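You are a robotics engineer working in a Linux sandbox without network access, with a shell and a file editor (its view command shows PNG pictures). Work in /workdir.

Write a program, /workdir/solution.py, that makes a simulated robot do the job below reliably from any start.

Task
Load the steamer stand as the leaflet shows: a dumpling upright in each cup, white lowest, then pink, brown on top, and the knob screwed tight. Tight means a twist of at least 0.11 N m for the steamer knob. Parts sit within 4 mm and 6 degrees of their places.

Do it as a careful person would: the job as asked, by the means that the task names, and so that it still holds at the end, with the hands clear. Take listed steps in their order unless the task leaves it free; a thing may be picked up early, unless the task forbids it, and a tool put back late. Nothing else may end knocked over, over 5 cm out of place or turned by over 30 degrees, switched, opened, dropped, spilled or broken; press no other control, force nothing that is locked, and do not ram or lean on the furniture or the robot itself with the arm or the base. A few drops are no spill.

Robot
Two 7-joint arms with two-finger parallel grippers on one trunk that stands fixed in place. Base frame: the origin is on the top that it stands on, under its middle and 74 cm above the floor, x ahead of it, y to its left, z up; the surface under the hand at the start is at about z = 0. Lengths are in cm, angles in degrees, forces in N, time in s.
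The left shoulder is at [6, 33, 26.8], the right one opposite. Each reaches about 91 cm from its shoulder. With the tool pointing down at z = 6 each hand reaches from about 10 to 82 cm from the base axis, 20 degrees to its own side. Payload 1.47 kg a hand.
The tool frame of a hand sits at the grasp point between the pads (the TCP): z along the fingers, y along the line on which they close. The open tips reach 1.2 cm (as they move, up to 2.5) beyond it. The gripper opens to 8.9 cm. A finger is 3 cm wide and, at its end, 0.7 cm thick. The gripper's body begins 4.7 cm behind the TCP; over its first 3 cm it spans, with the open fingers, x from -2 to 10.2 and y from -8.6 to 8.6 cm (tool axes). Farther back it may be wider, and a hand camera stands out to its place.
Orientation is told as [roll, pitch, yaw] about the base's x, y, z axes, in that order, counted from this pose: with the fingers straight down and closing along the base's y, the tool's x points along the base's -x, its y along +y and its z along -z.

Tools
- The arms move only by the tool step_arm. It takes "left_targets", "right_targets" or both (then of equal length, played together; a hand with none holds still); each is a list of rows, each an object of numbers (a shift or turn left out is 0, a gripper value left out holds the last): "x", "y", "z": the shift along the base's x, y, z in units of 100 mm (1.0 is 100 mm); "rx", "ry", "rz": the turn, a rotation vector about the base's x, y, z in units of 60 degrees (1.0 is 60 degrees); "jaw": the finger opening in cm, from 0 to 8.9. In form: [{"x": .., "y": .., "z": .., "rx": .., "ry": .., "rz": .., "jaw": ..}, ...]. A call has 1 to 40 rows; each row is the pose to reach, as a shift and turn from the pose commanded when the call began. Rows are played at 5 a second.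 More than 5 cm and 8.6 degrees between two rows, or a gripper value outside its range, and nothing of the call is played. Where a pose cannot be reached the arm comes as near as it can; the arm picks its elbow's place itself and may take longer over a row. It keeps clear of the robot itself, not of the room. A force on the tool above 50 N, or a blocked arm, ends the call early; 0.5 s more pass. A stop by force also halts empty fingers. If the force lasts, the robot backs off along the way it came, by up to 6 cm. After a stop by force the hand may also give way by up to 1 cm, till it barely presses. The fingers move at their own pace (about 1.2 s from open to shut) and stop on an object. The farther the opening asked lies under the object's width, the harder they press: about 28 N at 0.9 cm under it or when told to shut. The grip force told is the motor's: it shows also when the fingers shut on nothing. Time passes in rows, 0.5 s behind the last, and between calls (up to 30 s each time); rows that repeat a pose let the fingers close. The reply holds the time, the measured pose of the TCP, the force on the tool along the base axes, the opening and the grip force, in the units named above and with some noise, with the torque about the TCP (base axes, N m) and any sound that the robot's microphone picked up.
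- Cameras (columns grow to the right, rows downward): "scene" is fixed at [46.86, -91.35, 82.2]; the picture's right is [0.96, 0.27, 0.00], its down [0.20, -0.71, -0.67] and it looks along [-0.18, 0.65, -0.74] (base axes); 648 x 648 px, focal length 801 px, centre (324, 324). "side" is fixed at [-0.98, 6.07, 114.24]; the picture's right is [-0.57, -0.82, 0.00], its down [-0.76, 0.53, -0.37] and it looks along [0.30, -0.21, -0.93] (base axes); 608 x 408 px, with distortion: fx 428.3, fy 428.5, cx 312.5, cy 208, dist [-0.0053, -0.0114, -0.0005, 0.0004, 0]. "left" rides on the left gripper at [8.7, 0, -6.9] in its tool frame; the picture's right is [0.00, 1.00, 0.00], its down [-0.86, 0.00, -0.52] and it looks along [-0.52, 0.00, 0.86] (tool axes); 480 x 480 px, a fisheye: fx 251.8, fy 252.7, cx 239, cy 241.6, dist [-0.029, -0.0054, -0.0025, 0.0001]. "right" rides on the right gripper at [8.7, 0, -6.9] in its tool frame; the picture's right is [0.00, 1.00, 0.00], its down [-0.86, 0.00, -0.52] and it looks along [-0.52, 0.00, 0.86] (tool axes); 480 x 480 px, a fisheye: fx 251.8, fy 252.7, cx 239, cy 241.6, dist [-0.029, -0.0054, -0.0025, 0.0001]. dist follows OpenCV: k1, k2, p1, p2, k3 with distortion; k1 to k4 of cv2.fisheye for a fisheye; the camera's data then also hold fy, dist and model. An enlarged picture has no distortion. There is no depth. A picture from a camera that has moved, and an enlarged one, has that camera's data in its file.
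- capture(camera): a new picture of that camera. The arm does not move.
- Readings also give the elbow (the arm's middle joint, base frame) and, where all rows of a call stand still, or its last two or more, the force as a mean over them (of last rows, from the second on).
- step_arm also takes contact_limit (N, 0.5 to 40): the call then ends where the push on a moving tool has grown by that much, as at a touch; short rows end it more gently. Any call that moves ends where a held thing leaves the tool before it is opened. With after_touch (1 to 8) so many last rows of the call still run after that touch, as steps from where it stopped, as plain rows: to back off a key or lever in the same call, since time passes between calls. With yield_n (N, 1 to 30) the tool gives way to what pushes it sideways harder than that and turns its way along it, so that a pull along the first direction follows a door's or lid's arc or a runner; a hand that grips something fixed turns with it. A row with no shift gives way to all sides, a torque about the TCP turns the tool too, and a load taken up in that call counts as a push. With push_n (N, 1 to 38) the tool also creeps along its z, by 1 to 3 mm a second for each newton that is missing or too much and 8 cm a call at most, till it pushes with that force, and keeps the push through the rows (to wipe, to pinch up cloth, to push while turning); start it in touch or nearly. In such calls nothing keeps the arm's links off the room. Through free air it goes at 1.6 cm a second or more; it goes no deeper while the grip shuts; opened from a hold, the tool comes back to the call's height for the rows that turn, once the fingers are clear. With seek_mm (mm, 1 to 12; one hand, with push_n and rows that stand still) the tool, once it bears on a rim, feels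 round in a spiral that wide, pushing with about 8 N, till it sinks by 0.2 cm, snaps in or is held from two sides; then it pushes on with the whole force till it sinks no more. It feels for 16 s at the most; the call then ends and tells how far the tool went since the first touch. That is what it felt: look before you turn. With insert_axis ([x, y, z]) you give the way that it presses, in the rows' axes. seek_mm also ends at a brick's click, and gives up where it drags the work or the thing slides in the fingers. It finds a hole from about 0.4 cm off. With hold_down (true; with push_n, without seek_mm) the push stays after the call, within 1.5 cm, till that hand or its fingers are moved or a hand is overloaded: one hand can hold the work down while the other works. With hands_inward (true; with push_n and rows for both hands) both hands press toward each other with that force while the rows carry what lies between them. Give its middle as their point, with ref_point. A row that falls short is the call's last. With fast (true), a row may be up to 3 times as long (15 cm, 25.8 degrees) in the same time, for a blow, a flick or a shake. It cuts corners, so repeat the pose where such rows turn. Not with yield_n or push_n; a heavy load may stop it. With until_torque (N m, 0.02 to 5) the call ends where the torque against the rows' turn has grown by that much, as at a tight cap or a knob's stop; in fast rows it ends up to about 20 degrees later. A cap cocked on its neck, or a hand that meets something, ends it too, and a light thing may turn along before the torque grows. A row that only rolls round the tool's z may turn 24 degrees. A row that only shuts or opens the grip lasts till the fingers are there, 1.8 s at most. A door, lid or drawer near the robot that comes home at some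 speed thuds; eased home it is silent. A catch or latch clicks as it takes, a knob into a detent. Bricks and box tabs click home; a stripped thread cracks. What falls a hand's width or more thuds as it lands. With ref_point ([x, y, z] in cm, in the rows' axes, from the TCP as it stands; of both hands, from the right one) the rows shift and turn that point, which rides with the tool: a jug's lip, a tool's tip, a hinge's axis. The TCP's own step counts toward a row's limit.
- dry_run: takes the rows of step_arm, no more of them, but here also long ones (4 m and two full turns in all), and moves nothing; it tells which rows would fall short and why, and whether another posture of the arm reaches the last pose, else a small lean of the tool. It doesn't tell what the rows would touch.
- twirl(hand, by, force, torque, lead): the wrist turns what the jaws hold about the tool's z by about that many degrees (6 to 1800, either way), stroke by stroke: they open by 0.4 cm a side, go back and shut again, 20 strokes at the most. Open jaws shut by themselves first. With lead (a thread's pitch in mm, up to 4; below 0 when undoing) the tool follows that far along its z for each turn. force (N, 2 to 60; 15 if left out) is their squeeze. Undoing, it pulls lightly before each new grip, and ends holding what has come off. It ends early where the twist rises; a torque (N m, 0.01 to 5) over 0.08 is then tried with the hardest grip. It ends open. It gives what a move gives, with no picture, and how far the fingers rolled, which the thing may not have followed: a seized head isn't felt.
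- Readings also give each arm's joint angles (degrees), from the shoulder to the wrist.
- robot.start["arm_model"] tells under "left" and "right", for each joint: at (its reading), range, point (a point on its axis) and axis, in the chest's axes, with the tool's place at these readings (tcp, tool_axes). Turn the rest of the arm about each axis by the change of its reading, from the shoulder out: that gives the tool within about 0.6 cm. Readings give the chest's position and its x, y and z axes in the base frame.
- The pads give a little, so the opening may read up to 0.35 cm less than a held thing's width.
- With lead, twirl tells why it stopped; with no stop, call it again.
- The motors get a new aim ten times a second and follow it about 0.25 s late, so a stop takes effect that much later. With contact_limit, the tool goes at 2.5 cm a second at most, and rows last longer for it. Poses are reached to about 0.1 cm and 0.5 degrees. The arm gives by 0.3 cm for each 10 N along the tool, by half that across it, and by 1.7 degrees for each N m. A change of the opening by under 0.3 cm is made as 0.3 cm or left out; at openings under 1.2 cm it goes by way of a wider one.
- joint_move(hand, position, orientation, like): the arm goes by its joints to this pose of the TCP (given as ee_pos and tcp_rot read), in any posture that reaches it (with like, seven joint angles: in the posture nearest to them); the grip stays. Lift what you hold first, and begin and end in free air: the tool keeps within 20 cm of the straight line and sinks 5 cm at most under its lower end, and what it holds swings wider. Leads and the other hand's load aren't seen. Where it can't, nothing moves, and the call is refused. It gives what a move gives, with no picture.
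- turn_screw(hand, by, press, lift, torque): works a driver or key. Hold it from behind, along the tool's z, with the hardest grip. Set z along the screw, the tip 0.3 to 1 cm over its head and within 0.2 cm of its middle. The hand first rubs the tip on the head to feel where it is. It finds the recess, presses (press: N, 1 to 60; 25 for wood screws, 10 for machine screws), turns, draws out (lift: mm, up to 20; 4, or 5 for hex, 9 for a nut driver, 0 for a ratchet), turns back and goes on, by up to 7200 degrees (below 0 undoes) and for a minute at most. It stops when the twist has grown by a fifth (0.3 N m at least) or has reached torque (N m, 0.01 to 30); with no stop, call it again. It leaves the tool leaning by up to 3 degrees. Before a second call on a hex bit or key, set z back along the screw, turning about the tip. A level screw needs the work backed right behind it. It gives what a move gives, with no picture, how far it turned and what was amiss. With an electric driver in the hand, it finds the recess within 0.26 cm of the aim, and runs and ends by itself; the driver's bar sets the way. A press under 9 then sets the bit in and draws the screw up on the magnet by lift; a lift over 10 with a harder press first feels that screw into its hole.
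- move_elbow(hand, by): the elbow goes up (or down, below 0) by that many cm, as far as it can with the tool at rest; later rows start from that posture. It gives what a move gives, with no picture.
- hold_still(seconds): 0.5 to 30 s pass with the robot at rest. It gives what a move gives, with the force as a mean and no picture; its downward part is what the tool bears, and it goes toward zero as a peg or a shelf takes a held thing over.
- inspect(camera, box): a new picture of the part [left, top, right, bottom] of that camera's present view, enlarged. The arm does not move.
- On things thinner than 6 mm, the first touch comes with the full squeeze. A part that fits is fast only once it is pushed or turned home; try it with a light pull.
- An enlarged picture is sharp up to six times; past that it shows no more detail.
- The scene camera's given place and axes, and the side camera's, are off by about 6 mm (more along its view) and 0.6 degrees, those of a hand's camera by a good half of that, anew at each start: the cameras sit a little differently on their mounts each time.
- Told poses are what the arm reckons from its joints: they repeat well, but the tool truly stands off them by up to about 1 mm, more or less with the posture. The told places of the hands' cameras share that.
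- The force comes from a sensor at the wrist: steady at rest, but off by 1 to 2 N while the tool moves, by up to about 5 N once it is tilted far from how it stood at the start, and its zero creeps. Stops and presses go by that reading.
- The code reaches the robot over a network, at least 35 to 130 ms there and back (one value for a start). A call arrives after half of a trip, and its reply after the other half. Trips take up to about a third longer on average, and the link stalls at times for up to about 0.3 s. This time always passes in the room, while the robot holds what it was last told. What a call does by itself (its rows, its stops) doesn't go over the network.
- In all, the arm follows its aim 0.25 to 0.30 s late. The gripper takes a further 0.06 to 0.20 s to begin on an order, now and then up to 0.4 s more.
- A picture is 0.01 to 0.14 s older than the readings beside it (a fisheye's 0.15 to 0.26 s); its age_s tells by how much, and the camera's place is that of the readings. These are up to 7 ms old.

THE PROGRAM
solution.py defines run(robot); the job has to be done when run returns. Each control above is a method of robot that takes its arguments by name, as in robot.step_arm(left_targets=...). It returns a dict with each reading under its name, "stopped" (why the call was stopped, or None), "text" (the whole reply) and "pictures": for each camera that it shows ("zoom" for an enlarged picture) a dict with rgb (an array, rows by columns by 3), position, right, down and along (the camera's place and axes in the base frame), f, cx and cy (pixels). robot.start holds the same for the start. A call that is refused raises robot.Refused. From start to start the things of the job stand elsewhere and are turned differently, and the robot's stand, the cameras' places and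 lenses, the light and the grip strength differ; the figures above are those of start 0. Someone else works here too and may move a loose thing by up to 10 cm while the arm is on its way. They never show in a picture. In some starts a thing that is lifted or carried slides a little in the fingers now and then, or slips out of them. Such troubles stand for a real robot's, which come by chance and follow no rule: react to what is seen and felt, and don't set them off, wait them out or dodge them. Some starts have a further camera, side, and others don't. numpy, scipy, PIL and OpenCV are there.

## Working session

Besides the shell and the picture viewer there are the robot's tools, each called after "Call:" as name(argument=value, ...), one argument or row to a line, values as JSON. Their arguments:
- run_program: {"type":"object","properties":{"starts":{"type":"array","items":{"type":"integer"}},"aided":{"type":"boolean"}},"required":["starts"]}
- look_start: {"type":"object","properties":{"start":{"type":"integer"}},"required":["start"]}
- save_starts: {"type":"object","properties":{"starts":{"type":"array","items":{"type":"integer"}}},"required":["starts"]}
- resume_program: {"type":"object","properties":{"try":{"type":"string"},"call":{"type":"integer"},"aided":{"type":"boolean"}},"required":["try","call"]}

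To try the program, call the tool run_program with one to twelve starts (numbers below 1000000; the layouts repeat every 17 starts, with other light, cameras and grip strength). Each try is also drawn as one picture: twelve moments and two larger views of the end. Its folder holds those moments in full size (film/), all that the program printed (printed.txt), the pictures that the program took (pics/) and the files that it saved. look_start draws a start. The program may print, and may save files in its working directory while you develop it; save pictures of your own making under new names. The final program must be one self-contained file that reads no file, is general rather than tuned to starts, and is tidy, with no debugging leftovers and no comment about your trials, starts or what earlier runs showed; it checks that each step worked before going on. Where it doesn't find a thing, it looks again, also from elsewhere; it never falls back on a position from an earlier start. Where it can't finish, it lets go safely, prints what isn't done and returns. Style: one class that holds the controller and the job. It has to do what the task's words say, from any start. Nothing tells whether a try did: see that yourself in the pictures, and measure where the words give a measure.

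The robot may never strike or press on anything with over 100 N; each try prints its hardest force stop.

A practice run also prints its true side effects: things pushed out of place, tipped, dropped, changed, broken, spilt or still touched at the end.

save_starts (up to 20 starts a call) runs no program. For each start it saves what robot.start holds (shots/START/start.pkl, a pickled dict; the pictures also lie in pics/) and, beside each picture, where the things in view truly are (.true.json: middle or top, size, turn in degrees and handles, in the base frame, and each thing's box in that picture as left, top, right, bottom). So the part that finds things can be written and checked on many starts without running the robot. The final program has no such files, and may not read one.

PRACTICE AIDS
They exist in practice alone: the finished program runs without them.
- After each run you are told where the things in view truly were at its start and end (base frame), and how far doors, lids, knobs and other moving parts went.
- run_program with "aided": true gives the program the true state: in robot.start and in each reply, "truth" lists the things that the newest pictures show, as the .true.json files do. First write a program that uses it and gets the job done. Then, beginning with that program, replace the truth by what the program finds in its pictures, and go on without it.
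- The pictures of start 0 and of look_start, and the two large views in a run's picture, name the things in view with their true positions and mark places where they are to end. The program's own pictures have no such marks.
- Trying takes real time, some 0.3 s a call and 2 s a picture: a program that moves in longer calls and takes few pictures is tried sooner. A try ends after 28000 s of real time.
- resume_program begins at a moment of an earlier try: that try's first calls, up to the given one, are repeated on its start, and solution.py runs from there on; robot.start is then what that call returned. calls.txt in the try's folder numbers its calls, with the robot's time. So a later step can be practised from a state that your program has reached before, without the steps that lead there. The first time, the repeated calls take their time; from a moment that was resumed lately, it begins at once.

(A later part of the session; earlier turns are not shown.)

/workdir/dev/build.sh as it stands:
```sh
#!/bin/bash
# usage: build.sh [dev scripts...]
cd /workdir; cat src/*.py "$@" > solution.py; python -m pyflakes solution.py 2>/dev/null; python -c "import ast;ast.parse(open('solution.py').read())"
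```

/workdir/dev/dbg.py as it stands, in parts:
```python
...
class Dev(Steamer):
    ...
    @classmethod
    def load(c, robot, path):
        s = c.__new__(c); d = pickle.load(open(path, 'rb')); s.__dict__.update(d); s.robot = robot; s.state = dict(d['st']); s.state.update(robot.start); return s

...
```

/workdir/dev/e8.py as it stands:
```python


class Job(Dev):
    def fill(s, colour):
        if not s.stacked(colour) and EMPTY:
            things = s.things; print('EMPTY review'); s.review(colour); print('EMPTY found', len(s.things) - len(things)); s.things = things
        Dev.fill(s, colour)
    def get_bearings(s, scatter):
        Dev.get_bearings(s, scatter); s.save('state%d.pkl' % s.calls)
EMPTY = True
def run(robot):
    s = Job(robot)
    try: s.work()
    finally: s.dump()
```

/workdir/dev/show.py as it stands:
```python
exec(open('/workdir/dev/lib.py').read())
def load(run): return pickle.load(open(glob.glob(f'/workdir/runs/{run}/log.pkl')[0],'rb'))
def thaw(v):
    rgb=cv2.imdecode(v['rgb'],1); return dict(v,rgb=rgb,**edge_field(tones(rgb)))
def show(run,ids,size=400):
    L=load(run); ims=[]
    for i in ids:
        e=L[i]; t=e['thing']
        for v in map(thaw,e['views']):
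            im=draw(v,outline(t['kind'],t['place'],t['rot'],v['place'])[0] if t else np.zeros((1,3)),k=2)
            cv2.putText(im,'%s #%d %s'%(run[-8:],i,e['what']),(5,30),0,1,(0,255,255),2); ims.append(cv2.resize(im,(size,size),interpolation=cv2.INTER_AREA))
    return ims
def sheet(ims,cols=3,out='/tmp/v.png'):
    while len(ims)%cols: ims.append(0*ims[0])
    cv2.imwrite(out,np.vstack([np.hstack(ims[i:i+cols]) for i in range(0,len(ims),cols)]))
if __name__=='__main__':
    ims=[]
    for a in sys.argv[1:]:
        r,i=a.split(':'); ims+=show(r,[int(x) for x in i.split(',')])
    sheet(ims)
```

Call:
run_program(
  starts=[34,35,36,37,38,39,40,41],
  aided=true,
)

```text
start 34: the program crashed; ended at 37 s after 27 calls; force stops 0; side effects: none; picture: runs/037_start34/film.png
truly, at the start (base frame, cm): steamer stand middle [13.7, -10.9, 8.1], turned 18.0 degrees; steamer plate middle [18.6, 13.0, 2.3], turned -64.0 degrees; white dumpling middle [12.8, -22.5, 1.6], turned 114.0 degrees; white dumpling middle [55.4, -48.2, 1.6], turned 118.0 degrees; white dumpling middle [30.7, -56.9, 1.6], turned -24.0 degrees; white dumpling middle [37.8, -35.9, 2.0], turned -145.0 degrees; steamer plate middle [47.7, 16.5, 2.3], turned -70.0 degrees; pink dumpling middle [49.7, -17.5, 1.6], turned 71.0 degrees; pink dumpling middle [27.0, -29.3, 1.6], turned -90.0 degrees; pink dumpling middle [43.8, -22.8, 1.6], turned 77.0 degrees; pink dumpling middle [37.4, -21.6, 1.6], turned -112.0 degrees; steamer plate middle [45.5, -2.2, 2.3], turned -50.0 degrees; brown dumpling middle [29.0, -40.1, 2.0], turned -43.0 degrees; brown dumpling middle [47.2, -44.2, 2.0], turned -29.0 degrees; brown dumpling middle [33.9, -46.2, 2.0], turned -96.0 degrees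; brown dumpling middle [19.7, -48.8, 1.6], turned -107.0 degrees
truly, at the end (base frame, cm): steamer stand middle [13.7, -10.9, 8.1], turned 18.0 degrees; steamer plate middle [18.6, 13.0, 2.3], turned -64.0 degrees; white dumpling middle [12.8, -22.5, 1.6], turned 114.0 degrees; white dumpling middle [55.4, -48.2, 1.6], turned 118.0 degrees; white dumpling middle [30.7, -56.9, 1.6], turned -24.0 degrees; white dumpling middle [37.8, -35.9, 2.0], turned -145.0 degrees; steamer plate middle [47.7, 16.5, 2.3], turned -70.0 degrees; pink dumpling middle [49.7, -17.5, 1.6], turned 71.0 degrees; pink dumpling middle [27.0, -29.3, 1.6], turned -90.0 degrees; pink dumpling middle [43.8, -22.8, 1.6], turned 77.0 degrees; pink dumpling middle [37.4, -21.6, 1.6], turned -112.0 degrees; steamer plate middle [45.5, -2.2, 2.3], turned -50.0 degrees; brown dumpling middle [29.0, -40.1, 2.0], turned -43.0 degrees; brown dumpling middle [47.2, -44.2, 2.0], turned -29.0 degrees; brown dumpling middle [33.9, -46.2, 2.0], turned -96.0 degrees; brown dumpling middle [19.7, -48.8, 1.6], turned -107.0 degrees
Traceback (most recent call last):
  File "solution.py", line 1818, in run
    try: s.work()
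         ~~~~~~^^
  File "solution.py", line 1707, in work
    self.load()
    ~~~~~~~~~^^
TypeError: Dev.load() missing 2 required positional arguments: 'robot' and 'path'

start 35: the program crashed; ended at 41 s after 28 calls; force stops 0; side effects: none; picture: runs/037_start35/film.png
truly, at the start (base frame, cm): steamer stand middle [21.4, -33.4, 8.1], turned -54.0 degrees; steamer plate middle [12.9, -11.7, 2.3], turned 3.0 degrees; white dumpling middle [17.9, -46.3, 1.6], turned -122.0 degrees; white dumpling middle [7.7, -63.2, 1.6], turned 178.0 degrees; white dumpling middle [57.4, -63.2, 1.6], turned -162.0 degrees; white dumpling middle [28.9, -60.3, 2.0], turned -9.0 degrees; steamer plate middle [42.9, -2.3, 2.3], turned -88.0 degrees; pink dumpling middle [35.3, -60.6, 2.0], turned -102.0 degrees; pink dumpling middle [41.0, -55.5, 2.0], turned -163.0 degrees; pink dumpling middle [27.3, -75.5, 1.6], turned 75.0 degrees; pink dumpling middle [28.5, -65.9, 2.0], turned -58.0 degrees; steamer plate middle [41.8, -27.8, 2.3], turned -87.0 degrees; brown dumpling middle [63.8, -68.4, 1.6], turned 27.0 degrees; brown dumpling middle [38.8, -44.3, 1.6], turned 160.0 degrees; brown dumpling middle [11.8, -54.0, 1.6], turned -171.0 degrees; brown dumpling middle [41.1, -69.9, 2.0], turned -176.0 degrees
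truly, at the end (base frame, cm): steamer stand middle [21.4, -33.4, 8.1], turned -54.0 degrees; steamer plate middle [12.9, -11.7, 2.3], turned 3.0 degrees; white dumpling middle [17.9, -46.3, 1.6], turned -122.0 degrees; white dumpling middle [7.7, -63.2, 1.6], turned 178.0 degrees; white dumpling middle [57.4, -63.2, 1.6], turned -162.0 degrees; white dumpling middle [28.9, -60.3, 2.0], turned -9.0 degrees; steamer plate middle [42.9, -2.3, 2.3], turned -88.0 degrees; pink dumpling middle [35.3, -60.6, 2.0], turned -102.0 degrees; pink dumpling middle [41.0, -55.5, 2.0], turned -163.0 degrees; pink dumpling middle [27.3, -75.5, 1.6], turned 75.0 degrees; pink dumpling middle [28.5, -65.9, 2.0], turned -58.0 degrees; steamer plate middle [41.8, -27.8, 2.3], turned -87.0 degrees; brown dumpling middle [63.8, -68.4, 1.6], turned 27.0 degrees; brown dumpling middle [38.8, -44.3, 1.6], turned 160.0 degrees; brown dumpling middle [11.8, -54.0, 1.6], turned -171.0 degrees; brown dumpling middle [41.1, -69.9, 2.0], turned -176.0 degrees
Traceback (most recent call last):
  File "solution.py", line 1818, in run
    try: s.work()
         ~~~~~~^^
  File "solution.py", line 1707, in work
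    self.load()
    ~~~~~~~~~^^
TypeError: Dev.load() missing 2 required positional arguments: 'robot' and 'path'

start 36: the program crashed; ended at 37 s after 26 calls; force stops 0; side effects: none; picture: runs/037_start36/film.png
truly, at the start (base frame, cm): steamer stand middle [19.5, -10.3, 8.1], turned -56.0 degrees; steamer plate middle [20.3, 11.7, 2.3], turned 172.0 degrees; white dumpling middle [47.3, -15.8, 1.6], turned -60.0 degrees; white dumpling middle [27.6, -37.1, 2.0], turned 50.0 degrees; white dumpling middle [38.1, -26.5, 1.6], turned -162.0 degrees; white dumpling middle [43.5, -48.1, 2.0], turned 128.0 degrees; steamer plate middle [46.2, 16.7, 2.3], turned -81.0 degrees; pink dumpling middle [46.0, -25.5, 1.6], turned -49.0 degrees; pink dumpling middle [33.1, -50.4, 2.0], turned 63.0 degrees; pink dumpling middle [15.5, -24.6, 1.6], turned -152.0 degrees; pink dumpling middle [34.9, -34.1, 2.0], turned 103.0 degrees; steamer plate middle [41.6, -1.7, 2.3], turned -17.0 degrees; brown dumpling middle [28.5, -24.1, 1.6], turned -161.0 degrees; brown dumpling middle [56.7, -56.2, 1.6], turned 116.0 degrees; brown dumpling middle [15.9, -50.4, 1.6], turned -128.0 degrees; brown dumpling middle [40.3, -55.0, 1.6], turned 25.0 degrees
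truly, at the end (base frame, cm): steamer stand middle [19.5, -10.3, 8.1], turned -56.0 degrees; steamer plate middle [20.3, 11.7, 2.3], turned 172.0 degrees; white dumpling middle [47.3, -15.8, 1.6], turned -60.0 degrees; white dumpling middle [27.6, -37.1, 2.0], turned 50.0 degrees; white dumpling middle [38.1, -26.5, 1.6], turned -162.0 degrees; white dumpling middle [43.5, -48.1, 2.0], turned 128.0 degrees; steamer plate middle [46.2, 16.7, 2.3], turned -81.0 degrees; pink dumpling middle [46.0, -25.5, 1.6], turned -49.0 degrees; pink dumpling middle [33.1, -50.4, 2.0], turned 63.0 degrees; pink dumpling middle [15.5, -24.6, 1.6], turned -152.0 degrees; pink dumpling middle [34.9, -34.1, 2.0], turned 103.0 degrees; steamer plate middle [41.6, -1.7, 2.3], turned -17.0 degrees; brown dumpling middle [28.5, -24.1, 1.6], turned -161.0 degrees; brown dumpling middle [56.7, -56.2, 1.6], turned 116.0 degrees; brown dumpling middle [40.3, -55.0, 1.6], turned 25.0 degrees; steamer knob middle [55.6, -45.2, 1.3], turned 10.0 degrees
Traceback (most recent call last):
  File "solution.py", line 1818, in run
    try: s.work()
         ~~~~~~^^
  File "solution.py", line 1707, in work
    self.load()
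    ~~~~~~~~~^^
TypeError: Dev.load() missing 2 required positional arguments: 'robot' and 'path'

start 37: the program crashed; ended at 39 s after 27 calls; force stops 0; side effects: none; picture: runs/037_start37/film.png
truly, at the start (base frame, cm): steamer stand middle [17.6, -17.1, 8.1], turned -37.0 degrees; steamer plate middle [21.3, 7.2, 2.3], turned 93.0 degrees; white dumpling middle [25.7, -31.4, 1.6], turned 140.0 degrees; white dumpling middle [46.3, -29.9, 1.6], turned -114.0 degrees; white dumpling middle [32.7, -59.0, 2.0], turned -65.0 degrees; white dumpling middle [15.5, -33.3, 1.6], turned 136.0 degrees; steamer plate middle [45.8, 6.9, 2.3], turned -99.0 degrees; pink dumpling middle [57.1, -56.7, 1.6], turned -52.0 degrees; pink dumpling middle [16.3, -42.7, 1.6], turned 58.0 degrees; pink dumpling middle [36.9, -65.4, 1.6], turned -114.0 degrees; pink dumpling middle [32.2, -35.4, 1.6], turned 41.0 degrees; steamer plate middle [42.8, -13.1, 2.3], turned -55.0 degrees; brown dumpling middle [13.5, -50.4, 1.6], turned 64.0 degrees; brown dumpling middle [41.1, -58.1, 2.0], turned 38.0 degrees; brown dumpling middle [39.7, -31.2, 1.6], turned 25.0 degrees; brown dumpling middle [17.9, -60.8, 1.6], turned 160.0 degrees
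truly, at the end (base frame, cm): steamer stand middle [17.6, -17.1, 8.1], turned -37.0 degrees; steamer plate middle [21.3, 7.2, 2.3], turned 93.0 degrees; white dumpling middle [25.7, -31.4, 1.6], turned 140.0 degrees; white dumpling middle [46.3, -29.9, 1.6], turned -114.0 degrees; white dumpling middle [32.7, -59.0, 2.0], turned -65.0 degrees; white dumpling middle [15.5, -33.3, 1.6], turned 136.0 degrees; steamer plate middle [45.8, 6.9, 2.3], turned -99.0 degrees; pink dumpling middle [57.1, -56.7, 1.6], turned -52.0 degrees; pink dumpling middle [16.3, -42.7, 1.6], turned 58.0 degrees; pink dumpling middle [36.9, -65.4, 1.6], turned -114.0 degrees; pink dumpling middle [32.2, -35.4, 1.6], turned 41.0 degrees; steamer plate middle [42.8, -13.1, 2.3], turned -55.0 degrees; brown dumpling middle [13.5, -50.4, 1.6], turned 64.0 degrees; brown dumpling middle [41.1, -58.1, 2.0], turned 38.0 degrees; brown dumpling middle [39.7, -31.2, 1.6], turned 25.0 degrees; brown dumpling middle [17.9, -60.8, 1.6], turned 160.0 degrees
Traceback (most recent call last):
  File "solution.py", line 1818, in run
    try: s.work()
         ~~~~~~^^
  File "solution.py", line 1707, in work
    self.load()
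    ~~~~~~~~~^^
TypeError: Dev.load() missing 2 required positional arguments: 'robot' and 'path'

start 38: the program crashed; ended at 35 s after 26 calls; force stops 0; side effects: none; picture: runs/037_start38/film.png
truly, at the start (base frame, cm): steamer stand middle [14.7, -15.1, 8.1], turned 65.0 degrees; steamer plate middle [16.9, 4.0, 2.3], turned -7.0 degrees; white dumpling middle [16.8, -37.4, 1.6], turned 137.0 degrees; white dumpling middle [8.0, -63.5, 1.6], turned 72.0 degrees; white dumpling middle [52.5, -58.1, 1.6], turned -82.0 degrees; white dumpling middle [32.6, -27.0, 1.6], turned 12.0 degrees; steamer plate middle [52.1, 8.3, 2.3], turned -89.0 degrees; pink dumpling middle [54.0, -65.5, 1.6], turned -81.0 degrees; pink dumpling middle [23.4, -27.8, 1.6], turned -59.0 degrees; pink dumpling middle [39.5, -31.4, 1.6], turned -73.0 degrees; pink dumpling middle [28.2, -20.0, 1.6], turned 9.0 degrees; steamer plate middle [43.7, -12.2, 2.3], turned -55.0 degrees; brown dumpling middle [58.6, -54.5, 1.6], turned 94.0 degrees; brown dumpling middle [41.4, -49.6, 2.0], turned -160.0 degrees; brown dumpling middle [30.9, -65.6, 1.6], turned 34.0 degrees; brown dumpling middle [39.5, -56.8, 2.0], turned 86.0 degrees
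truly, at the end (base frame, cm): steamer stand middle [14.7, -15.1, 8.1], turned 65.0 degrees; steamer plate middle [16.9, 4.0, 2.3], turned -7.0 degrees; white dumpling middle [16.8, -37.4, 1.6], turned 137.0 degrees; white dumpling middle [8.0, -63.5, 1.6], turned 72.0 degrees; white dumpling middle [52.5, -58.1, 1.6], turned -82.0 degrees; white dumpling middle [32.6, -27.0, 1.6], turned 12.0 degrees; steamer plate middle [52.1, 8.3, 2.3], turned -89.0 degrees; pink dumpling middle [54.0, -65.5, 1.6], turned -81.0 degrees; pink dumpling middle [23.4, -27.8, 1.6], turned -59.0 degrees; pink dumpling middle [39.5, -31.4, 1.6], turned -73.0 degrees; pink dumpling middle [28.2, -20.0, 1.6], turned 9.0 degrees; steamer plate middle [43.7, -12.2, 2.3], turned -55.0 degrees; brown dumpling middle [58.6, -54.5, 1.6], turned 94.0 degrees; brown dumpling middle [41.4, -49.6, 2.0], turned -160.0 degrees; brown dumpling middle [30.9, -65.6, 1.6], turned 34.0 degrees; brown dumpling middle [39.5, -56.8, 2.0], turned 86.0 degrees
Traceback (most recent call last):
  File "solution.py", line 1818, in run
    try: s.work()
         ~~~~~~^^
  File "solution.py", line 1707, in work
    self.load()
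    ~~~~~~~~~^^
TypeError: Dev.load() missing 2 required positional arguments: 'robot' and 'path'

start 39: the program crashed; ended at 40 s after 26 calls; force stops 0; side effects: none; picture: runs/037_start39/film.png
truly, at the start (base frame, cm): steamer stand middle [14.3, -14.3, 8.1], turned -95.0 degrees; steamer plate middle [21.0, 10.1, 2.3], turned -69.0 degrees; white dumpling middle [16.6, -44.6, 1.6], turned -122.0 degrees; white dumpling middle [46.5, -26.8, 1.6], turned 49.0 degrees; white dumpling middle [37.9, -22.1, 1.6], turned -176.0 degrees; white dumpling middle [38.2, -43.0, 2.0], turned 131.0 degrees; steamer plate middle [45.8, 15.7, 2.3], turned -79.0 degrees; pink dumpling middle [38.4, -56.8, 1.6], turned -126.0 degrees; pink dumpling middle [19.7, -26.7, 1.6], turned -91.0 degrees; pink dumpling middle [39.7, -36.5, 2.0], turned -14.0 degrees; pink dumpling middle [29.7, -19.5, 1.6], turned 129.0 degrees; steamer plate middle [44.1, -3.7, 2.3], turned -43.0 degrees; brown dumpling middle [30.8, -37.0, 2.0], turned -135.0 degrees; brown dumpling middle [29.8, -56.0, 1.6], turned -161.0 degrees; brown dumpling middle [27.7, -25.5, 1.6], turned -93.0 degrees; brown dumpling middle [55.2, -43.0, 1.6], turned 42.0 degrees
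truly, at the end (base frame, cm): steamer stand middle [14.3, -14.3, 8.1], turned -95.0 degrees; steamer plate middle [21.0, 10.1, 2.3], turned -69.0 degrees; white dumpling middle [16.6, -44.6, 1.6], turned -122.0 degrees; white dumpling middle [46.5, -26.8, 1.6], turned 49.0 degrees; white dumpling middle [37.9, -22.1, 1.6], turned -176.0 degrees; white dumpling middle [38.2, -43.0, 2.0], turned 131.0 degrees; steamer plate middle [45.8, 15.7, 2.3], turned -79.0 degrees; pink dumpling middle [38.4, -56.8, 1.6], turned -126.0 degrees; pink dumpling middle [19.7, -26.7, 1.6], turned -91.0 degrees; pink dumpling middle [39.7, -36.5, 2.0], turned -14.0 degrees; pink dumpling middle [29.7, -19.5, 1.6], turned 129.0 degrees; steamer plate middle [44.1, -3.7, 2.3], turned -43.0 degrees; brown dumpling middle [30.8, -37.0, 2.0], turned -135.0 degrees; brown dumpling middle [29.8, -56.0, 1.6], turned -161.0 degrees; brown dumpling middle [27.7, -25.5, 1.6], turned -93.0 degrees; brown dumpling middle [55.2, -43.0, 1.6], turned 42.0 degrees
Traceback (most recent call last):
  File "solution.py", line 1818, in run
    try: s.work()
         ~~~~~~^^
  File "solution.py", line 1707, in work
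    self.load()
    ~~~~~~~~~^^
TypeError: Dev.load() missing 2 required positional arguments: 'robot' and 'path'

start 40: the program crashed; ended at 38 s after 26 calls; force stops 0; side effects: none; picture: runs/037_start40/film.png
truly, at the start (base frame, cm): steamer stand middle [21.1, -15.1, 8.1], turned -140.0 degrees; steamer plate middle [22.9, 15.3, 2.3], turned -76.0 degrees; white dumpling middle [12.1, -41.9, 1.6], turned 85.0 degrees; white dumpling middle [48.8, -30.0, 1.6], turned 132.0 degrees; white dumpling middle [37.0, -20.1, 1.6], turned 162.0 degrees; white dumpling middle [32.6, -38.7, 2.0], turned -119.0 degrees; steamer plate middle [50.3, 16.6, 2.3], turned -83.0 degrees; pink dumpling middle [38.9, -38.8, 2.0], turned -173.0 degrees; pink dumpling middle [25.0, -41.1, 2.0], turned -166.0 degrees; pink dumpling middle [40.5, -27.5, 1.6], turned -32.0 degrees; pink dumpling middle [55.5, -52.8, 1.6], turned 128.0 degrees; steamer plate middle [42.1, -4.4, 2.3], turned 6.0 degrees; brown dumpling middle [8.1, -16.6, 1.6], turned 77.0 degrees; brown dumpling middle [39.9, -56.2, 1.6], turned -173.0 degrees; brown dumpling middle [61.8, -46.2, 1.6], turned 85.0 degrees; brown dumpling middle [44.6, -50.9, 2.0], turned 163.0 degrees
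truly, at the end (base frame, cm): steamer stand middle [21.1, -15.1, 8.1], turned -140.0 degrees; steamer plate middle [22.9, 15.3, 2.3], turned -76.0 degrees; white dumpling middle [12.1, -41.9, 1.6], turned 85.0 degrees; white dumpling middle [48.8, -30.0, 1.6], turned 132.0 degrees; white dumpling middle [37.0, -20.1, 1.6], turned 162.0 degrees; white dumpling middle [32.6, -38.7, 2.0], turned -119.0 degrees; steamer plate middle [50.3, 16.6, 2.3], turned -83.0 degrees; pink dumpling middle [38.9, -38.8, 2.0], turned -173.0 degrees; pink dumpling middle [25.0, -41.1, 2.0], turned -166.0 degrees; pink dumpling middle [40.5, -27.5, 1.6], turned -32.0 degrees; pink dumpling middle [55.5, -52.8, 1.6], turned 128.0 degrees; steamer plate middle [42.1, -4.4, 2.3], turned 6.0 degrees; brown dumpling middle [8.1, -16.6, 1.6], turned 77.0 degrees; brown dumpling middle [39.9, -56.2, 1.6], turned -173.0 degrees; brown dumpling middle [61.8, -46.2, 1.6], turned 85.0 degrees; brown dumpling middle [44.6, -50.9, 2.0], turned 163.0 degrees
Traceback (most recent call last):
  File "solution.py", line 1818, in run
    try: s.work()
         ~~~~~~^^
  File "solution.py", line 1707, in work
    self.load()
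    ~~~~~~~~~^^
TypeError: Dev.load() missing 2 required positional arguments: 'robot' and 'path'

start 41: the program crashed; ended at 42 s after 28 calls; force stops 0; side effects: none; picture: runs/037_start41/film.png
truly, at the start (base frame, cm): steamer stand middle [21.6, -29.6, 8.1], turned 129.0 degrees; steamer plate middle [22.0, -8.8, 2.3], turned -7.0 degrees; white dumpling middle [7.1, -50.1, 1.6], turned -145.0 degrees; white dumpling middle [48.4, -65.9, 2.0], turned 61.0 degrees; white dumpling middle [35.0, -38.3, 1.6], turned -150.0 degrees; white dumpling middle [39.0, -75.4, 1.6], turned -54.0 degrees; steamer plate middle [49.5, -2.8, 2.3], turned -81.0 degrees; pink dumpling middle [34.8, -44.9, 1.6], turned 67.0 degrees; pink dumpling middle [52.5, -60.0, 1.6], turned -69.0 degrees; pink dumpling middle [46.8, -38.9, 1.6], turned -89.0 degrees; pink dumpling middle [13.8, -63.4, 1.6], turned 35.0 degrees; steamer plate middle [44.7, -22.9, 2.3], turned -54.0 degrees; brown dumpling middle [11.7, -72.1, 1.6], turned -121.0 degrees; brown dumpling middle [48.2, -54.2, 2.0], turned 23.0 degrees; brown dumpling middle [43.0, -53.8, 2.0], turned -99.0 degrees; brown dumpling middle [56.2, -67.5, 1.6], turned -9.0 degrees
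truly, at the end (base frame, cm): steamer stand middle [21.6, -29.6, 8.1], turned 129.0 degrees; steamer plate middle [22.0, -8.8, 2.3], turned -7.0 degrees; white dumpling middle [7.1, -50.1, 1.6], turned -145.0 degrees; white dumpling middle [48.4, -65.9, 2.0], turned 61.0 degrees; white dumpling middle [35.0, -38.3, 1.6], turned -150.0 degrees; white dumpling middle [39.0, -75.4, 1.6], turned -54.0 degrees; steamer plate middle [49.5, -2.8, 2.3], turned -81.0 degrees; pink dumpling middle [34.8, -44.9, 1.6], turned 67.0 degrees; pink dumpling middle [52.5, -60.0, 1.6], turned -69.0 degrees; pink dumpling middle [46.8, -38.9, 1.6], turned -89.0 degrees; pink dumpling middle [13.8, -63.4, 1.6], turned 35.0 degrees; steamer plate middle [44.7, -22.9, 2.3], turned -54.0 degrees; brown dumpling middle [11.7, -72.1, 1.6], turned -121.0 degrees; brown dumpling middle [48.2, -54.2, 2.0], turned 23.0 degrees; brown dumpling middle [43.0, -53.8, 2.0], turned -99.0 degrees; brown dumpling middle [56.2, -67.5, 1.6], turned -9.0 degrees
Traceback (most recent call last):
  File "solution.py", line 1818, in run
    try: s.work()
         ~~~~~~^^
  File "solution.py", line 1707, in work
    self.load()
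    ~~~~~~~~~^^
TypeError: Dev.load() missing 2 required positional arguments: 'robot' and 'path'
```

```bash
cd /workdir && sed -i 's/def load(c, robot, path)/def restore(c, robot, path)/' dev/dbg.py && grep -n "def \(keep\|slim\|save\|dump\|truth\|true_of\|log\|calls\)\b" src/*.py; dev/build.sh dev/dbg.py dev/e8.py
```

```text
(no output)
```

Call:
run_program(
  starts=[34,35],
  aided=true,
)

```text
start 34: the program ran to its end; ended at 1001 s after 790 calls; force stops 0; side effects: none; picture: runs/038_start34/film.png
truly, at the start (base frame, cm): steamer stand middle [13.7, -10.9, 8.1], turned 18.0 degrees; steamer plate middle [18.6, 13.0, 2.3], turned -64.0 degrees; white dumpling middle [12.8, -22.5, 1.6], turned 114.0 degrees; white dumpling middle [55.4, -48.2, 1.6], turned 118.0 degrees; white dumpling middle [30.7, -56.9, 1.6], turned -24.0 degrees; white dumpling middle [37.8, -35.9, 2.0], turned -145.0 degrees; steamer plate middle [47.7, 16.5, 2.3], turned -70.0 degrees; pink dumpling middle [49.7, -17.5, 1.6], turned 71.0 degrees; pink dumpling middle [27.0, -29.3, 1.6], turned -90.0 degrees; pink dumpling middle [43.8, -22.8, 1.6], turned 77.0 degrees; pink dumpling middle [37.4, -21.6, 1.6], turned -112.0 degrees; steamer plate middle [45.5, -2.2, 2.3], turned -50.0 degrees; brown dumpling middle [29.0, -40.1, 2.0], turned -43.0 degrees; brown dumpling middle [47.2, -44.2, 2.0], turned -29.0 degrees; brown dumpling middle [33.9, -46.2, 2.0], turned -96.0 degrees; brown dumpling middle [19.7, -48.8, 1.6], turned -107.0 degrees
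truly, at the end (base frame, cm): steamer stand middle [13.6, -10.6, 8.1], turned 13.0 degrees; steamer plate middle [13.5, -10.6, 3.5], turned 11.0 degrees; white dumpling middle [12.7, -5.9, 3.1], turned 69.0 degrees; white dumpling middle [18.1, -9.5, 3.1], turned -161.0 degrees; white dumpling middle [14.5, -15.2, 3.1], turned -93.0 degrees; white dumpling middle [8.7, -11.5, 3.1], turned -76.0 degrees; steamer plate middle [13.6, -10.6, 12.7], turned -171.0 degrees; pink dumpling middle [8.9, -11.3, 7.7], turned 105.0 degrees; pink dumpling middle [14.6, -15.0, 7.7], turned -1.0 degrees; pink dumpling middle [12.7, -5.8, 7.7], turned 120.0 degrees; pink dumpling middle [18.3, -9.6, 7.7], turned -92.0 degrees; steamer plate middle [13.6, -10.6, 8.1], turned -170.0 degrees; brown dumpling middle [14.3, -15.1, 12.3], turned 7.0 degrees; brown dumpling middle [9.1, -11.1, 12.3], turned 29.0 degrees; brown dumpling middle [13.0, -5.9, 12.3], turned -27.0 degrees; brown dumpling middle [18.3, -9.7, 12.3], turned -64.0 degrees
Setback: the arm finds no way there.
Setback: the arm finds no way there.
Setback: the arm finds no way there.
Setback: the arm finds no way there.
Setback: the arm finds no way there.
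Setback: the arm finds no way there.
Setback: the arm finds no way there.
The steamer stand is loaded and its knob is tight.

start 35: the program ran to its end; ended at 1104 s after 842 calls; force stops 0; side effects: none; picture: runs/038_start35/film.png
truly, at the start (base frame, cm): steamer stand middle [21.4, -33.4, 8.1], turned -54.0 degrees; steamer plate middle [12.9, -11.7, 2.3], turned 3.0 degrees; white dumpling middle [17.9, -46.3, 1.6], turned -122.0 degrees; white dumpling middle [7.7, -63.2, 1.6], turned 178.0 degrees; white dumpling middle [57.4, -63.2, 1.6], turned -162.0 degrees; white dumpling middle [28.9, -60.3, 2.0], turned -9.0 degrees; steamer plate middle [42.9, -2.3, 2.3], turned -88.0 degrees; pink dumpling middle [35.3, -60.6, 2.0], turned -102.0 degrees; pink dumpling middle [41.0, -55.5, 2.0], turned -163.0 degrees; pink dumpling middle [27.3, -75.5, 1.6], turned 75.0 degrees; pink dumpling middle [28.5, -65.9, 2.0], turned -58.0 degrees; steamer plate middle [41.8, -27.8, 2.3], turned -87.0 degrees; brown dumpling middle [63.8, -68.4, 1.6], turned 27.0 degrees; brown dumpling middle [38.8, -44.3, 1.6], turned 160.0 degrees; brown dumpling middle [11.8, -54.0, 1.6], turned -171.0 degrees; brown dumpling middle [41.1, -69.9, 2.0], turned -176.0 degrees
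truly, at the end (base frame, cm): steamer stand middle [25.0, -25.2, 8.1], turned -63.0 degrees; steamer plate middle [24.9, -25.3, 8.1], turned -25.0 degrees; white dumpling middle [29.4, -27.2, 3.1], turned -81.0 degrees; white dumpling middle [20.8, -23.2, 3.1], turned -23.0 degrees; white dumpling middle [22.9, -29.4, 3.1], turned -75.0 degrees; white dumpling middle [26.9, -20.7, 3.1], turned 88.0 degrees; steamer plate middle [24.9, -25.3, 12.7], turned -114.0 degrees; pink dumpling middle [26.9, -20.9, 7.7], turned -51.0 degrees; pink dumpling middle [29.3, -27.1, 7.7], turned 138.0 degrees; pink dumpling middle [23.1, -29.5, 7.7], turned -29.0 degrees; pink dumpling middle [20.7, -23.1, 7.7], turned 36.0 degrees; steamer plate middle [24.9, -25.3, 3.5], turned -114.0 degrees; brown dumpling middle [23.1, -29.5, 12.3], turned -144.0 degrees; brown dumpling middle [29.4, -27.2, 12.3], turned 172.0 degrees; brown dumpling middle [27.0, -21.0, 12.3], turned -88.0 degrees; brown dumpling middle [20.8, -23.2, 12.3], turned 118.0 degrees
Setback: the stand is not where it was.
Setback: the arm finds no way there.
Setback: the arm finds no way there.
Setback: the arm finds no way there.
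Setback: the arm finds no way there.
Setback: the arm finds no way there.
Setback: the arm finds no way there.
Setback: the arm finds no way there.
The steamer stand is loaded and its knob is tight.
```

```bash
cd /workdir; for s in 34 35; do echo == $s; grep -E "EMPTY|peck|rod|reviewed|LYING|Setback|tight|ROUTE|REFUSED|cpu" runs/038_start$s/log.txt | cut -c1-150 | head -48; done; grep -A12 " tight" runs/038_start34/log.txt | cut -c1-170
```

```text
== 34
  69.9 c48 peck     plate 0.0 0.0 [ 13.58 -10.87  15.22] w 1.8 g 22.3 F [0.3, 0.4, -1.7] T [-0.04, 0.0, 0.02]
EMPTY review
  85.4 c56 lying    LYING tilt 128 head 39 sup 0.65 upmarks -0.11 merit 0.65 est-true [-0.11 16.2   1.25] tilt 128/0
  85.4 c56 reviewed seen 0.87 off 7.39 out 3.54 side -6.48 tilt 0 z 1.6
  85.4 c56 lying    LYING tilt 102 head 43 sup 0.60 upmarks -0.23 merit 0.85 est-true [-3.33 10.15  1.43] tilt 102/0
  85.4 c56 reviewed seen 1.39 off 7.39 out 3.54 side -6.48 tilt 0 z 1.6
  85.4 c56 lying    LYING tilt 136 head -146 sup 0.67 upmarks -0.17 merit 0.67 est-true [1.95 6.94 1.24] tilt 136/0
  85.4 c56 reviewed seen 1.00 off 7.39 out 3.54 side -6.48 tilt 0 z 1.6
  85.4 c56 lying    LYING tilt 107 head 113 sup 0.61 upmarks -0.12 merit 0.78 est-true [ 5.31 13.18  1.37] tilt 107/0
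  85.4 c56 reviewed seen 1.24 off 7.39 out 3.54 side -6.48 tilt 0 z 1.6
EMPTY found 4
 235.9 c170 reviewed seen 0.17 off 0.13 out 0.01 side 0.13 tilt 0 z 3.1
 235.9 c170 reviewed seen 0.20 off 0.18 out -0.13 side -0.13 tilt 0 z 3.1
 235.9 c170 reviewed seen 0.05 off 0.02 out -0.01 side 0.02 tilt 0 z 3.1
 235.9 c170 reviewed seen 0.16 off 0.24 out -0.23 side 0.06 tilt 0 z 3.1
 262.1 c190 peck     plate 0.0 0.0 [ 13.59 -10.8   15.28] w 1.68 g 21.9 F [0.2, -0.3, -1.6] T [0.0, 0.03, 0.02]
EMPTY review
 274.3 c198 lying    LYING tilt 136 head 97 sup 0.66 upmarks -0.14 merit 0.66 est-true [-12.13  14.41   5.83] tilt 136/0
 274.3 c198 reviewed seen 0.73 off 18.46 out -7.94 side 16.66 tilt 0 z 1.6
 274.3 c198 lying    LYING tilt 110 head -85 sup 0.73 upmarks -0.65 merit 0.86 est-true [-9.87 19.07  6.  ] tilt 110/0
 274.3 c198 reviewed seen 1.28 off 18.46 out -7.94 side 16.66 tilt 0 z 1.6
 274.3 c198 lying    LYING tilt 109 head 70 sup 0.74 upmarks -0.06 merit 0.74 est-true [-14.53  23.2    6.01] tilt 109/0
 274.3 c198 reviewed seen 1.31 off 18.46 out -7.94 side 16.66 tilt 0 z 1.6
 274.3 c198 lying    LYING tilt 101 head 32 sup 0.59 upmarks -0.15 merit 0.77 est-true [-17.57  17.18   5.99] tilt 101/0
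 274.3 c198 reviewed seen 1.30 off 18.46 out -7.94 side 16.66 tilt 0 z 1.6
EMPTY found 4
 406.4 c308 reviewed seen 0.31 off 0.30 out -0.04 side 0.30 tilt 0 z 7.7
 406.4 c308 reviewed seen 0.13 off 0.19 out -0.09 side 0.17 tilt 0 z 7.7
 406.4 c308 reviewed seen 0.15 off 0.18 out -0.17 side 0.05 tilt 0 z 7.7
 406.4 c308 reviewed seen 0.10 off 0.06 out -0.05 side -0.03 tilt 0 z 7.7
 435.4 c328 peck     plate 0.0 0.0 [ 13.56 -10.8   15.21] w 1.68 g 21.7 F [0.4, -0.2, -1.5] T [0.01, 0.04, -0.03]
EMPTY review
 446.2 c336 lying    LYING tilt 134 head 140 sup 0.64 upmarks -0.19 merit 0.64 est-true [-14.11  25.    10.04] tilt 134/0
 446.2 c336 reviewed seen 1.07 off 28.51 out 27.47 side -7.63 tilt 0 z 2.0
 446.2 c336 lying    LYING tilt 106 head 104 sup 0.71 upmarks 0.00 merit 0.87 est-true [-10.87  30.88  10.15] tilt 106/0
 446.2 c336 reviewed seen 1.28 off 28.51 out 27.47 side -7.63 tilt 0 z 2.0
 446.2 c336 lying    LYING tilt 109 head -83 sup 0.61 upmarks -0.04 merit 0.76 est-true [-16.48  33.38  10.15] tilt 109/0
 446.2 c336 reviewed seen 1.05 off 28.51 out 27.47 side -7.63 tilt 0 z 2.0
 446.2 c336 lying    LYING tilt 105 head 45 sup 0.58 upmarks -0.22 merit 0.85 est-true [-19.5   27.95  10.22] tilt 105/0
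 446.2 c336 reviewed seen 1.33 off 28.51 out 27.47 side -7.63 tilt 0 z 2.0
EMPTY found 4
 578.7 c445 reviewed seen 0.10 off 0.07 out -0.07 side 0.02 tilt 0 z 12.3
 578.7 c445 reviewed seen 0.13 off 0.17 out -0.09 side 0.14 tilt 0 z 12.3
 578.7 c445 reviewed seen 0.11 off 0.14 out 0.07 side 0.12 tilt 0 z 12.3
 578.7 c445 reviewed seen 0.23 off 0.24 out -0.12 side 0.21 tilt 0 z 12.3
 602.6 c465 rod      #155 [ 13.65 -10.89  15.  ] vs stand [ 0.09 -0.11] sup 0.91
 608.0 c468 peck     knob 0.0 0.0 [ 13.66 -10.86  15.62] w 2.88 g 22.1 F [0.3, 0.1, 0.4] T [0.05, 0.03, 0.01]
 887.8 c682 tight     [0.05 0.01 0.12 0.12 0.14 0.14 0.18 0.19 0.17 0.21 0.26 0.29] w 2.92 g 21.8 F [-0.7, -0.5, 7.8] T [0.08, 0.12, 0.29]
== 35
Setback: the stand is not where it was.
 126.2 c96 peck     plate 0.0 0.0 [ 24.93 -25.44  15.28] w 1.8 g 27.9 F [0.4, -0.1, -1.1] T [0.01, 0.02, -0.02]
EMPTY review
 142.2 c104 lying    LYING tilt 104 head 25 sup 0.61 upmarks -0.26 merit 0.65 est-true [12.61 19.2   1.45] tilt 104/0
 142.2 c104 reviewed seen 1.13 off 17.26 out 16.25 side -5.81 tilt 0 z 1.6
 142.2 c104 lying    LYING tilt 108 head 76 sup 0.72 upmarks -0.08 merit 0.72 est-true [ 8.52 25.5   1.43] tilt 108/0
 142.2 c104 reviewed seen 1.35 off 17.26 out 16.25 side -5.81 tilt 0 z 1.6
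 142.2 c104 lying    LYING tilt 108 head 124 sup 0.59 upmarks 0.00 merit 0.59 est-true [ 2.67 22.44  1.39] tilt 108/0
 142.2 c104 reviewed seen 1.36 off 17.26 out 16.25 side -5.81 tilt 0 z 1.6
 142.2 c104 lying    LYING tilt 130 head -20 sup 0.63 upmarks 0.05 merit 0.63 est-true [ 6.4  16.46  1.25] tilt 130/0
 142.2 c104 reviewed seen 0.80 off 17.26 out 16.25 side -5.81 tilt 0 z 1.6
EMPTY found 4
 293.9 c217 reviewed seen 0.24 off 0.26 out -0.17 side -0.20 tilt 0 z 3.1
 293.9 c217 reviewed seen 0.24 off 0.27 out 0.13 side -0.24 tilt 0 z 3.1
 293.9 c217 reviewed seen 0.26 off 0.32 out 0.10 side -0.30 tilt 0 z 3.1
 293.9 c217 reviewed seen 0.05 off 0.04 out 0.02 side -0.04 tilt 0 z 3.1
 321.6 c238 peck     plate 0.0 0.0 [ 24.95 -25.45  15.22] w 1.69 g 27.5 F [0.4, -0.1, -1.1] T [0.0, 0.03, -0.03]
EMPTY review
 335.1 c246 lying    LYING tilt 109 head 79 sup 0.57 upmarks -0.37 merit 0.86 est-true [-12.5   29.18   5.61] tilt 109/0
 335.1 c246 reviewed seen 1.64 off 30.85 out -30.32 side 5.70 tilt 0 z 2.0
 335.1 c246 lying    LYING tilt 134 head -29 sup 0.69 upmarks -0.08 merit 0.69 est-true [-14.48  34.42   5.44] tilt 134/0
 335.1 c246 reviewed seen 0.77 off 30.85 out -30.32 side 5.70 tilt 0 z 2.0
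 335.1 c246 lying    LYING tilt 103 head 110 sup 0.57 upmarks 0.03 merit 0.75 est-true [-20.29  31.77   5.61] tilt 103/0
 335.1 c246 reviewed seen 1.32 off 30.85 out -30.32 side 5.70 tilt 0 z 2.0
 335.1 c246 lying    LYING tilt 106 head 109 sup 0.65 upmarks 0.02 merit 1.01 est-true [-16.62  26.02   5.6 ] tilt 106/0
 335.1 c246 reviewed seen 1.57 off 30.85 out -30.32 side 5.70 tilt 0 z 2.0
EMPTY found 4
 478.5 c356 reviewed seen 0.20 off 0.21 out -0.06 side -0.20 tilt 0 z 7.7
 478.5 c356 reviewed seen 0.09 off 0.13 out -0.02 side -0.13 tilt 0 z 7.7
 478.5 c356 reviewed seen 0.24 off 0.24 out 0.06 side -0.23 tilt 0 z 7.7
 478.5 c356 reviewed seen 0.17 off 0.20 out -0.13 side -0.15 tilt 0 z 7.7
 506.9 c376 peck     plate 0.0 0.0 [ 24.92 -25.48  15.28] w 1.69 g 27.8 F [0.5, -0.1, -1.0] T [-0.03, 0.04, 0.0]
EMPTY review
 517.9 c384 lying    LYING tilt 105 head 74 sup 0.57 upmarks -0.43 merit 0.90 est-true [-10.22  18.1   10.67] tilt 105/0
 517.9 c384 reviewed seen 1.64 off 19.92 out -19.06 side 5.79 tilt 0 z 1.6
 517.9 c384 lying    LYING tilt 139 head -150 sup 0.66 upmarks -0.05 merit 0.66 est-true [-12.86  23.32  10.37] tilt 139/0
 517.9 c384 reviewed seen 0.84 off 19.92 out -19.06 side 5.79 tilt 0 z 1.6
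 517.9 c384 lying    LYING tilt 109 head 146 sup 0.51 upmarks 0.01 merit 0.58 est-true [-17.72  19.62  10.64] tilt 109/0
 517.9 c384 reviewed seen 2.31 off 19.92 out -19.06 side 5.79 tilt 0 z 1.6
 517.9 c384 lying    LYING tilt 109 head 113 sup 0.65 upmarks -0.00 merit 1.07 est-true [-14.41  14.85  10.62] tilt 109/0
 517.9 c384 reviewed seen 1.52 off 19.92 out -19.06 side 5.79 tilt 0 z 1.6
EMPTY found 4
 662.1 c496 reviewed seen 0.28 off 0.26 out -0.02 side 0.26 tilt 0 z 12.3
 662.1 c496 reviewed seen 0.14 off 0.19 out -0.06 side 0.18 tilt 0 z 12.3
 662.1 c496 reviewed seen 0.20 off 0.23 out -0.18 side 0.14 tilt 0 z 12.3
 662.1 c496 reviewed seen 0.13 off 0.04 out -0.04 side 0.02 tilt 0 z 12.3
 685.6 c516 rod      #160 [ 24.94 -25.46  15.  ] vs stand [0.03 0.03] sup 0.71
 691.0 c519 peck     knob 0.0 0.0 [ 24.88 -25.44  15.62] w 2.95 g 28.1 F [0.4, 0.4, 0.8] T [0.0, 0.07, -0.02]
 887.8 c682 tight     [0.05 0.01 0.12 0.12 0.14 0.14 0.18 0.19 0.17 0.21 0.26 0.29] w 2.92 g 21.8 F [-0.7, -0.5, 7.8] T [0.08, 0.12, 0.29]
Setback: the arm finds no way there.
 906.7 c701 map      #173 17 counter -59.899999999999544 leaflet [ 55.2 -35.6] st(14,-10)
SAVED state701.pkl t 906.7 call 701
Setback: the arm finds no way there.
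 923.0 c717 map      #174 17 counter -59.899999999999544 leaflet [ 55.2 -35.6] st(14,-10)
SAVED state717.pkl t 923.0 call 717
Setback: the arm finds no way there.
 940.8 c734 map      #175 17 counter -59.899999999999544 leaflet [ 55.2 -35.6] st(14,-10)
SAVED state734.pkl t 940.8 call 734
Setback: the arm finds no way there.
 958.2 c751 map      #176 17 counter -59.899999999999544 leaflet [ 55.2 -35.6] st(14,-10)
SAVED state751.pkl t 958.2 call 751
--
The steamer stand is loaded and its knob is tight.
cpu 76.61094239
```

```bash
cd /workdir && for s in 34 35; do echo == $s; grep -E "placed|lowered" runs/038_start$s/log.txt | cut -c1-110; done; sed -n '/c64 /,/placed/p' runs/038_start34/log.txt | cut -c1-150 | head -30; cat dev/t16.py
```

```text
== 34
 122.2 c78 lowered  white [12.32 -6.36  1.4 ] [12.34 -6.34  1.94] w 2.88 g 7.6 F [-0.1, 0.2, -0.2] T [-0.03, -
 128.0 c83 placed   seen 0.15 off 0.13 out -0.12 side -0.04 tilt 0 z 3.1
 158.2 c106 lowered  white [  9.05 -12.22   1.4 ] [  9.04 -12.23   1.95] w 2.85 g 5.9 F [0.2, -0.4, -0.2] T [0
 163.9 c111 placed   seen 0.21 off 0.18 out -0.18 side -0.00 tilt 0 z 3.1
 193.8 c134 lowered  white [ 14.89 -15.36   1.4 ] [ 14.83 -15.29   1.97] w 2.88 g 6.8 F [-0.1, 0.0, -0.7] T [-
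 199.2 c139 placed   seen 0.01 off 0.02 out -0.01 side -0.02 tilt 0 z 3.1
 226.2 c162 lowered  white [18.07 -9.46  1.4 ] [18.06 -9.42  1.95] w 2.88 g 6.9 F [0.4, -0.4, -0.6] T [0.03, 0
 232.1 c167 placed   seen 0.18 off 0.24 out -0.12 side -0.21 tilt 0 z 3.1
 307.9 c220 lowered  pink [ 14.94 -15.25   6.  ] [ 15.03 -15.2    6.55] w 2.88 g 7.6 F [0.1, 0.0, -0.6] T [-0.
 313.1 c225 placed   seen 0.26 off 0.23 out -0.16 side -0.17 tilt 0 z 7.7
 336.8 c246 lowered  pink [18.07 -9.42  6.  ] [18.09 -9.4   6.52] w 2.92 g 7.0 F [0.1, -0.1, -0.8] T [-0.01, 0
 342.0 c251 placed   seen 0.17 off 0.21 out -0.15 side 0.14 tilt 1 z 7.7
 366.6 c272 lowered  pink [12.28 -6.26  6.  ] [12.32 -6.21  6.48] w 2.88 g 7.5 F [0.4, -0.1, -0.3] T [0.01, 0.
 371.9 c277 placed   seen 0.12 off 0.18 out -0.16 side -0.08 tilt 0 z 7.7
 398.2 c300 lowered  pink [  9.06 -12.05   6.  ] [  9.04 -12.05   6.54] w 2.92 g 7.0 F [0.3, -0.1, -0.4] T [0.
 403.4 c305 placed   seen 0.10 off 0.06 out -0.06 side 0.02 tilt 0 z 7.7
 478.8 c357 lowered  brown [ 14.84 -15.26  10.6 ] [ 14.84 -15.24  11.15] w 2.88 g 6.7 F [0.0, 0.1, -0.7] T [-0
 483.6 c362 placed   seen 0.07 off 0.07 out -0.02 side -0.07 tilt 0 z 12.3
 507.6 c383 lowered  brown [18.14 -9.61 10.6 ] [18.14 -9.58 11.11] w 2.85 g 5.3 F [0.1, -0.1, -0.6] T [0.0, 0.
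 512.4 c388 placed   seen 0.11 off 0.17 out -0.15 side -0.08 tilt 1 z 12.3
 538.0 c410 lowered  brown [12.5  -6.23 10.6 ] [12.52 -6.23 11.14] w 2.92 g 7.0 F [0.3, -0.2, -0.8] T [0.02, 0
 542.8 c415 placed   seen 0.07 off 0.14 out -0.13 side 0.06 tilt 0 z 12.3
 569.9 c437 lowered  brown [  9.05 -11.87  10.6 ] [  9.06 -11.91  11.11] w 2.85 g 6.1 F [0.3, -0.3, -0.5] T [0
 574.7 c442 placed   seen 0.13 off 0.24 out -0.24 side -0.02 tilt 0 z 12.3
== 35
 177.5 c125 lowered  white [ 29.51 -26.66   1.4 ] [ 29.57 -26.66   1.98] w 2.81 g 8.9 F [0.0, 0.1, -0.1] T [-0
 183.3 c130 placed   seen 0.24 off 0.26 out -0.26 side -0.02 tilt 0 z 3.1
 208.8 c151 lowered  white [ 26.17 -20.93   1.4 ] [ 26.14 -20.84   1.95] w 2.84 g 11.0 F [0.3, -0.1, -0.2] T [
 214.4 c156 placed   seen 0.26 off 0.16 out -0.07 side -0.15 tilt 1 z 3.0
 245.9 c180 lowered  white [ 20.4  -24.21   1.4 ] [ 20.45 -24.19   1.98] w 2.84 g 11.7 F [0.4, 0.0, -0.1] T [0
 251.4 c185 placed   seen 0.22 off 0.32 out -0.30 side 0.09 tilt 0 z 3.1
 284.3 c209 lowered  white [ 23.75 -29.97   1.4 ] [ 23.73 -29.98   1.99] w 2.81 g 9.9 F [0.5, 0.0, -0.2] T [-0
 290.3 c214 placed   seen 0.05 off 0.04 out 0.01 side -0.04 tilt 0 z 3.1
 369.9 c267 lowered  pink [ 29.41 -26.68   6.  ] [ 29.47 -26.64   6.52] w 2.84 g 9.6 F [0.5, -0.2, 0.0] T [0.0
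 375.2 c272 placed   seen 0.19 off 0.27 out -0.27 side -0.03 tilt 0 z 7.7
 401.5 c293 lowered  pink [ 26.17 -20.9    6.  ] [ 26.13 -20.86   6.54] w 2.81 g 7.5 F [0.5, -0.3, -0.1] T [0.
 406.9 c298 placed   seen 0.12 off 0.13 out -0.13 side -0.02 tilt 1 z 7.6
 433.9 c320 lowered  pink [ 20.39 -24.13   6.  ] [ 20.42 -24.06   6.46] w 2.81 g 9.0 F [0.6, 0.0, -0.1] T [0.0
 439.1 c325 placed   seen 0.19 off 0.24 out -0.22 side 0.08 tilt 0 z 7.7
 469.6 c348 lowered  pink [ 23.69 -29.96   6.  ] [ 23.63 -29.95   6.45] w 2.81 g 9.1 F [0.5, 0.1, 0.1] T [-0.0
 474.8 c353 placed   seen 0.14 off 0.20 out -0.18 side -0.08 tilt 0 z 7.7
 551.4 c405 lowered  brown [ 29.51 -26.68  10.6 ] [ 29.61 -26.7   11.15] w 2.81 g 8.9 F [0.2, 0.0, 0.2] T [-0.
 556.2 c410 placed   seen 0.22 off 0.26 out -0.26 side -0.02 tilt 1 z 12.3
 582.9 c432 lowered  brown [ 26.14 -20.95  10.6 ] [ 26.14 -20.95  11.09] w 2.84 g 9.3 F [0.2, 0.0, 0.1] T [-0.
 588.0 c437 placed   seen 0.09 off 0.10 out -0.10 side -0.01 tilt 1 z 12.2
 615.5 c459 lowered  brown [ 20.44 -24.22  10.6 ] [ 20.42 -24.18  11.09] w 2.84 g 9.7 F [0.2, -0.1, 0.1] T [0.
 620.3 c464 placed   seen 0.28 off 0.23 out -0.21 side -0.09 tilt 0 z 12.3
 652.8 c488 lowered  brown [ 23.7  -30.01  10.6 ] [ 23.69 -30.    11.14] w 2.81 g 7.9 F [0.4, 0.0, 0.2] T [-0.
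 657.8 c493 placed   seen 0.06 off 0.04 out -0.02 side -0.04 tilt 0 z 12.3
exec(open('/workdir/dev/show.py').read().split("if __name__")[0])
np.set_printoptions(precision=2,suppress=True)
for run in sys.argv[1:]:
    rows={}
    for e in load(run):
        t=e['thing']
        if not t or t['kind'] not in COLOURS or not e['truth']: continue
        c=t['place']+t['rot'][:,2]*1.6
        T=min([x for x in e['truth'] if t['kind'] in x['name']],key=lambda x:np.linalg.norm(x['centre']-c),default=None)
        if T is None or np.linalg.norm(T['centre']-c)>1: continue
        p,R=e['views'][0]['tool']; d=c-T['centre']; lv=np.cross(R[:,1],UP)
        key=(e['what'], 'low' if (e['what']=='held' and t['place'][2]<0.6) or (e['what']=='measure' and p[2]<8) else 'high', t['kind'])
        rows.setdefault(key,[]).append([d@lv,d@R[:,1],d[2]])
    for k in sorted(rows): a=np.array(rows[k]); print(run,k,len(a),a.mean(0),a.std(0))
```

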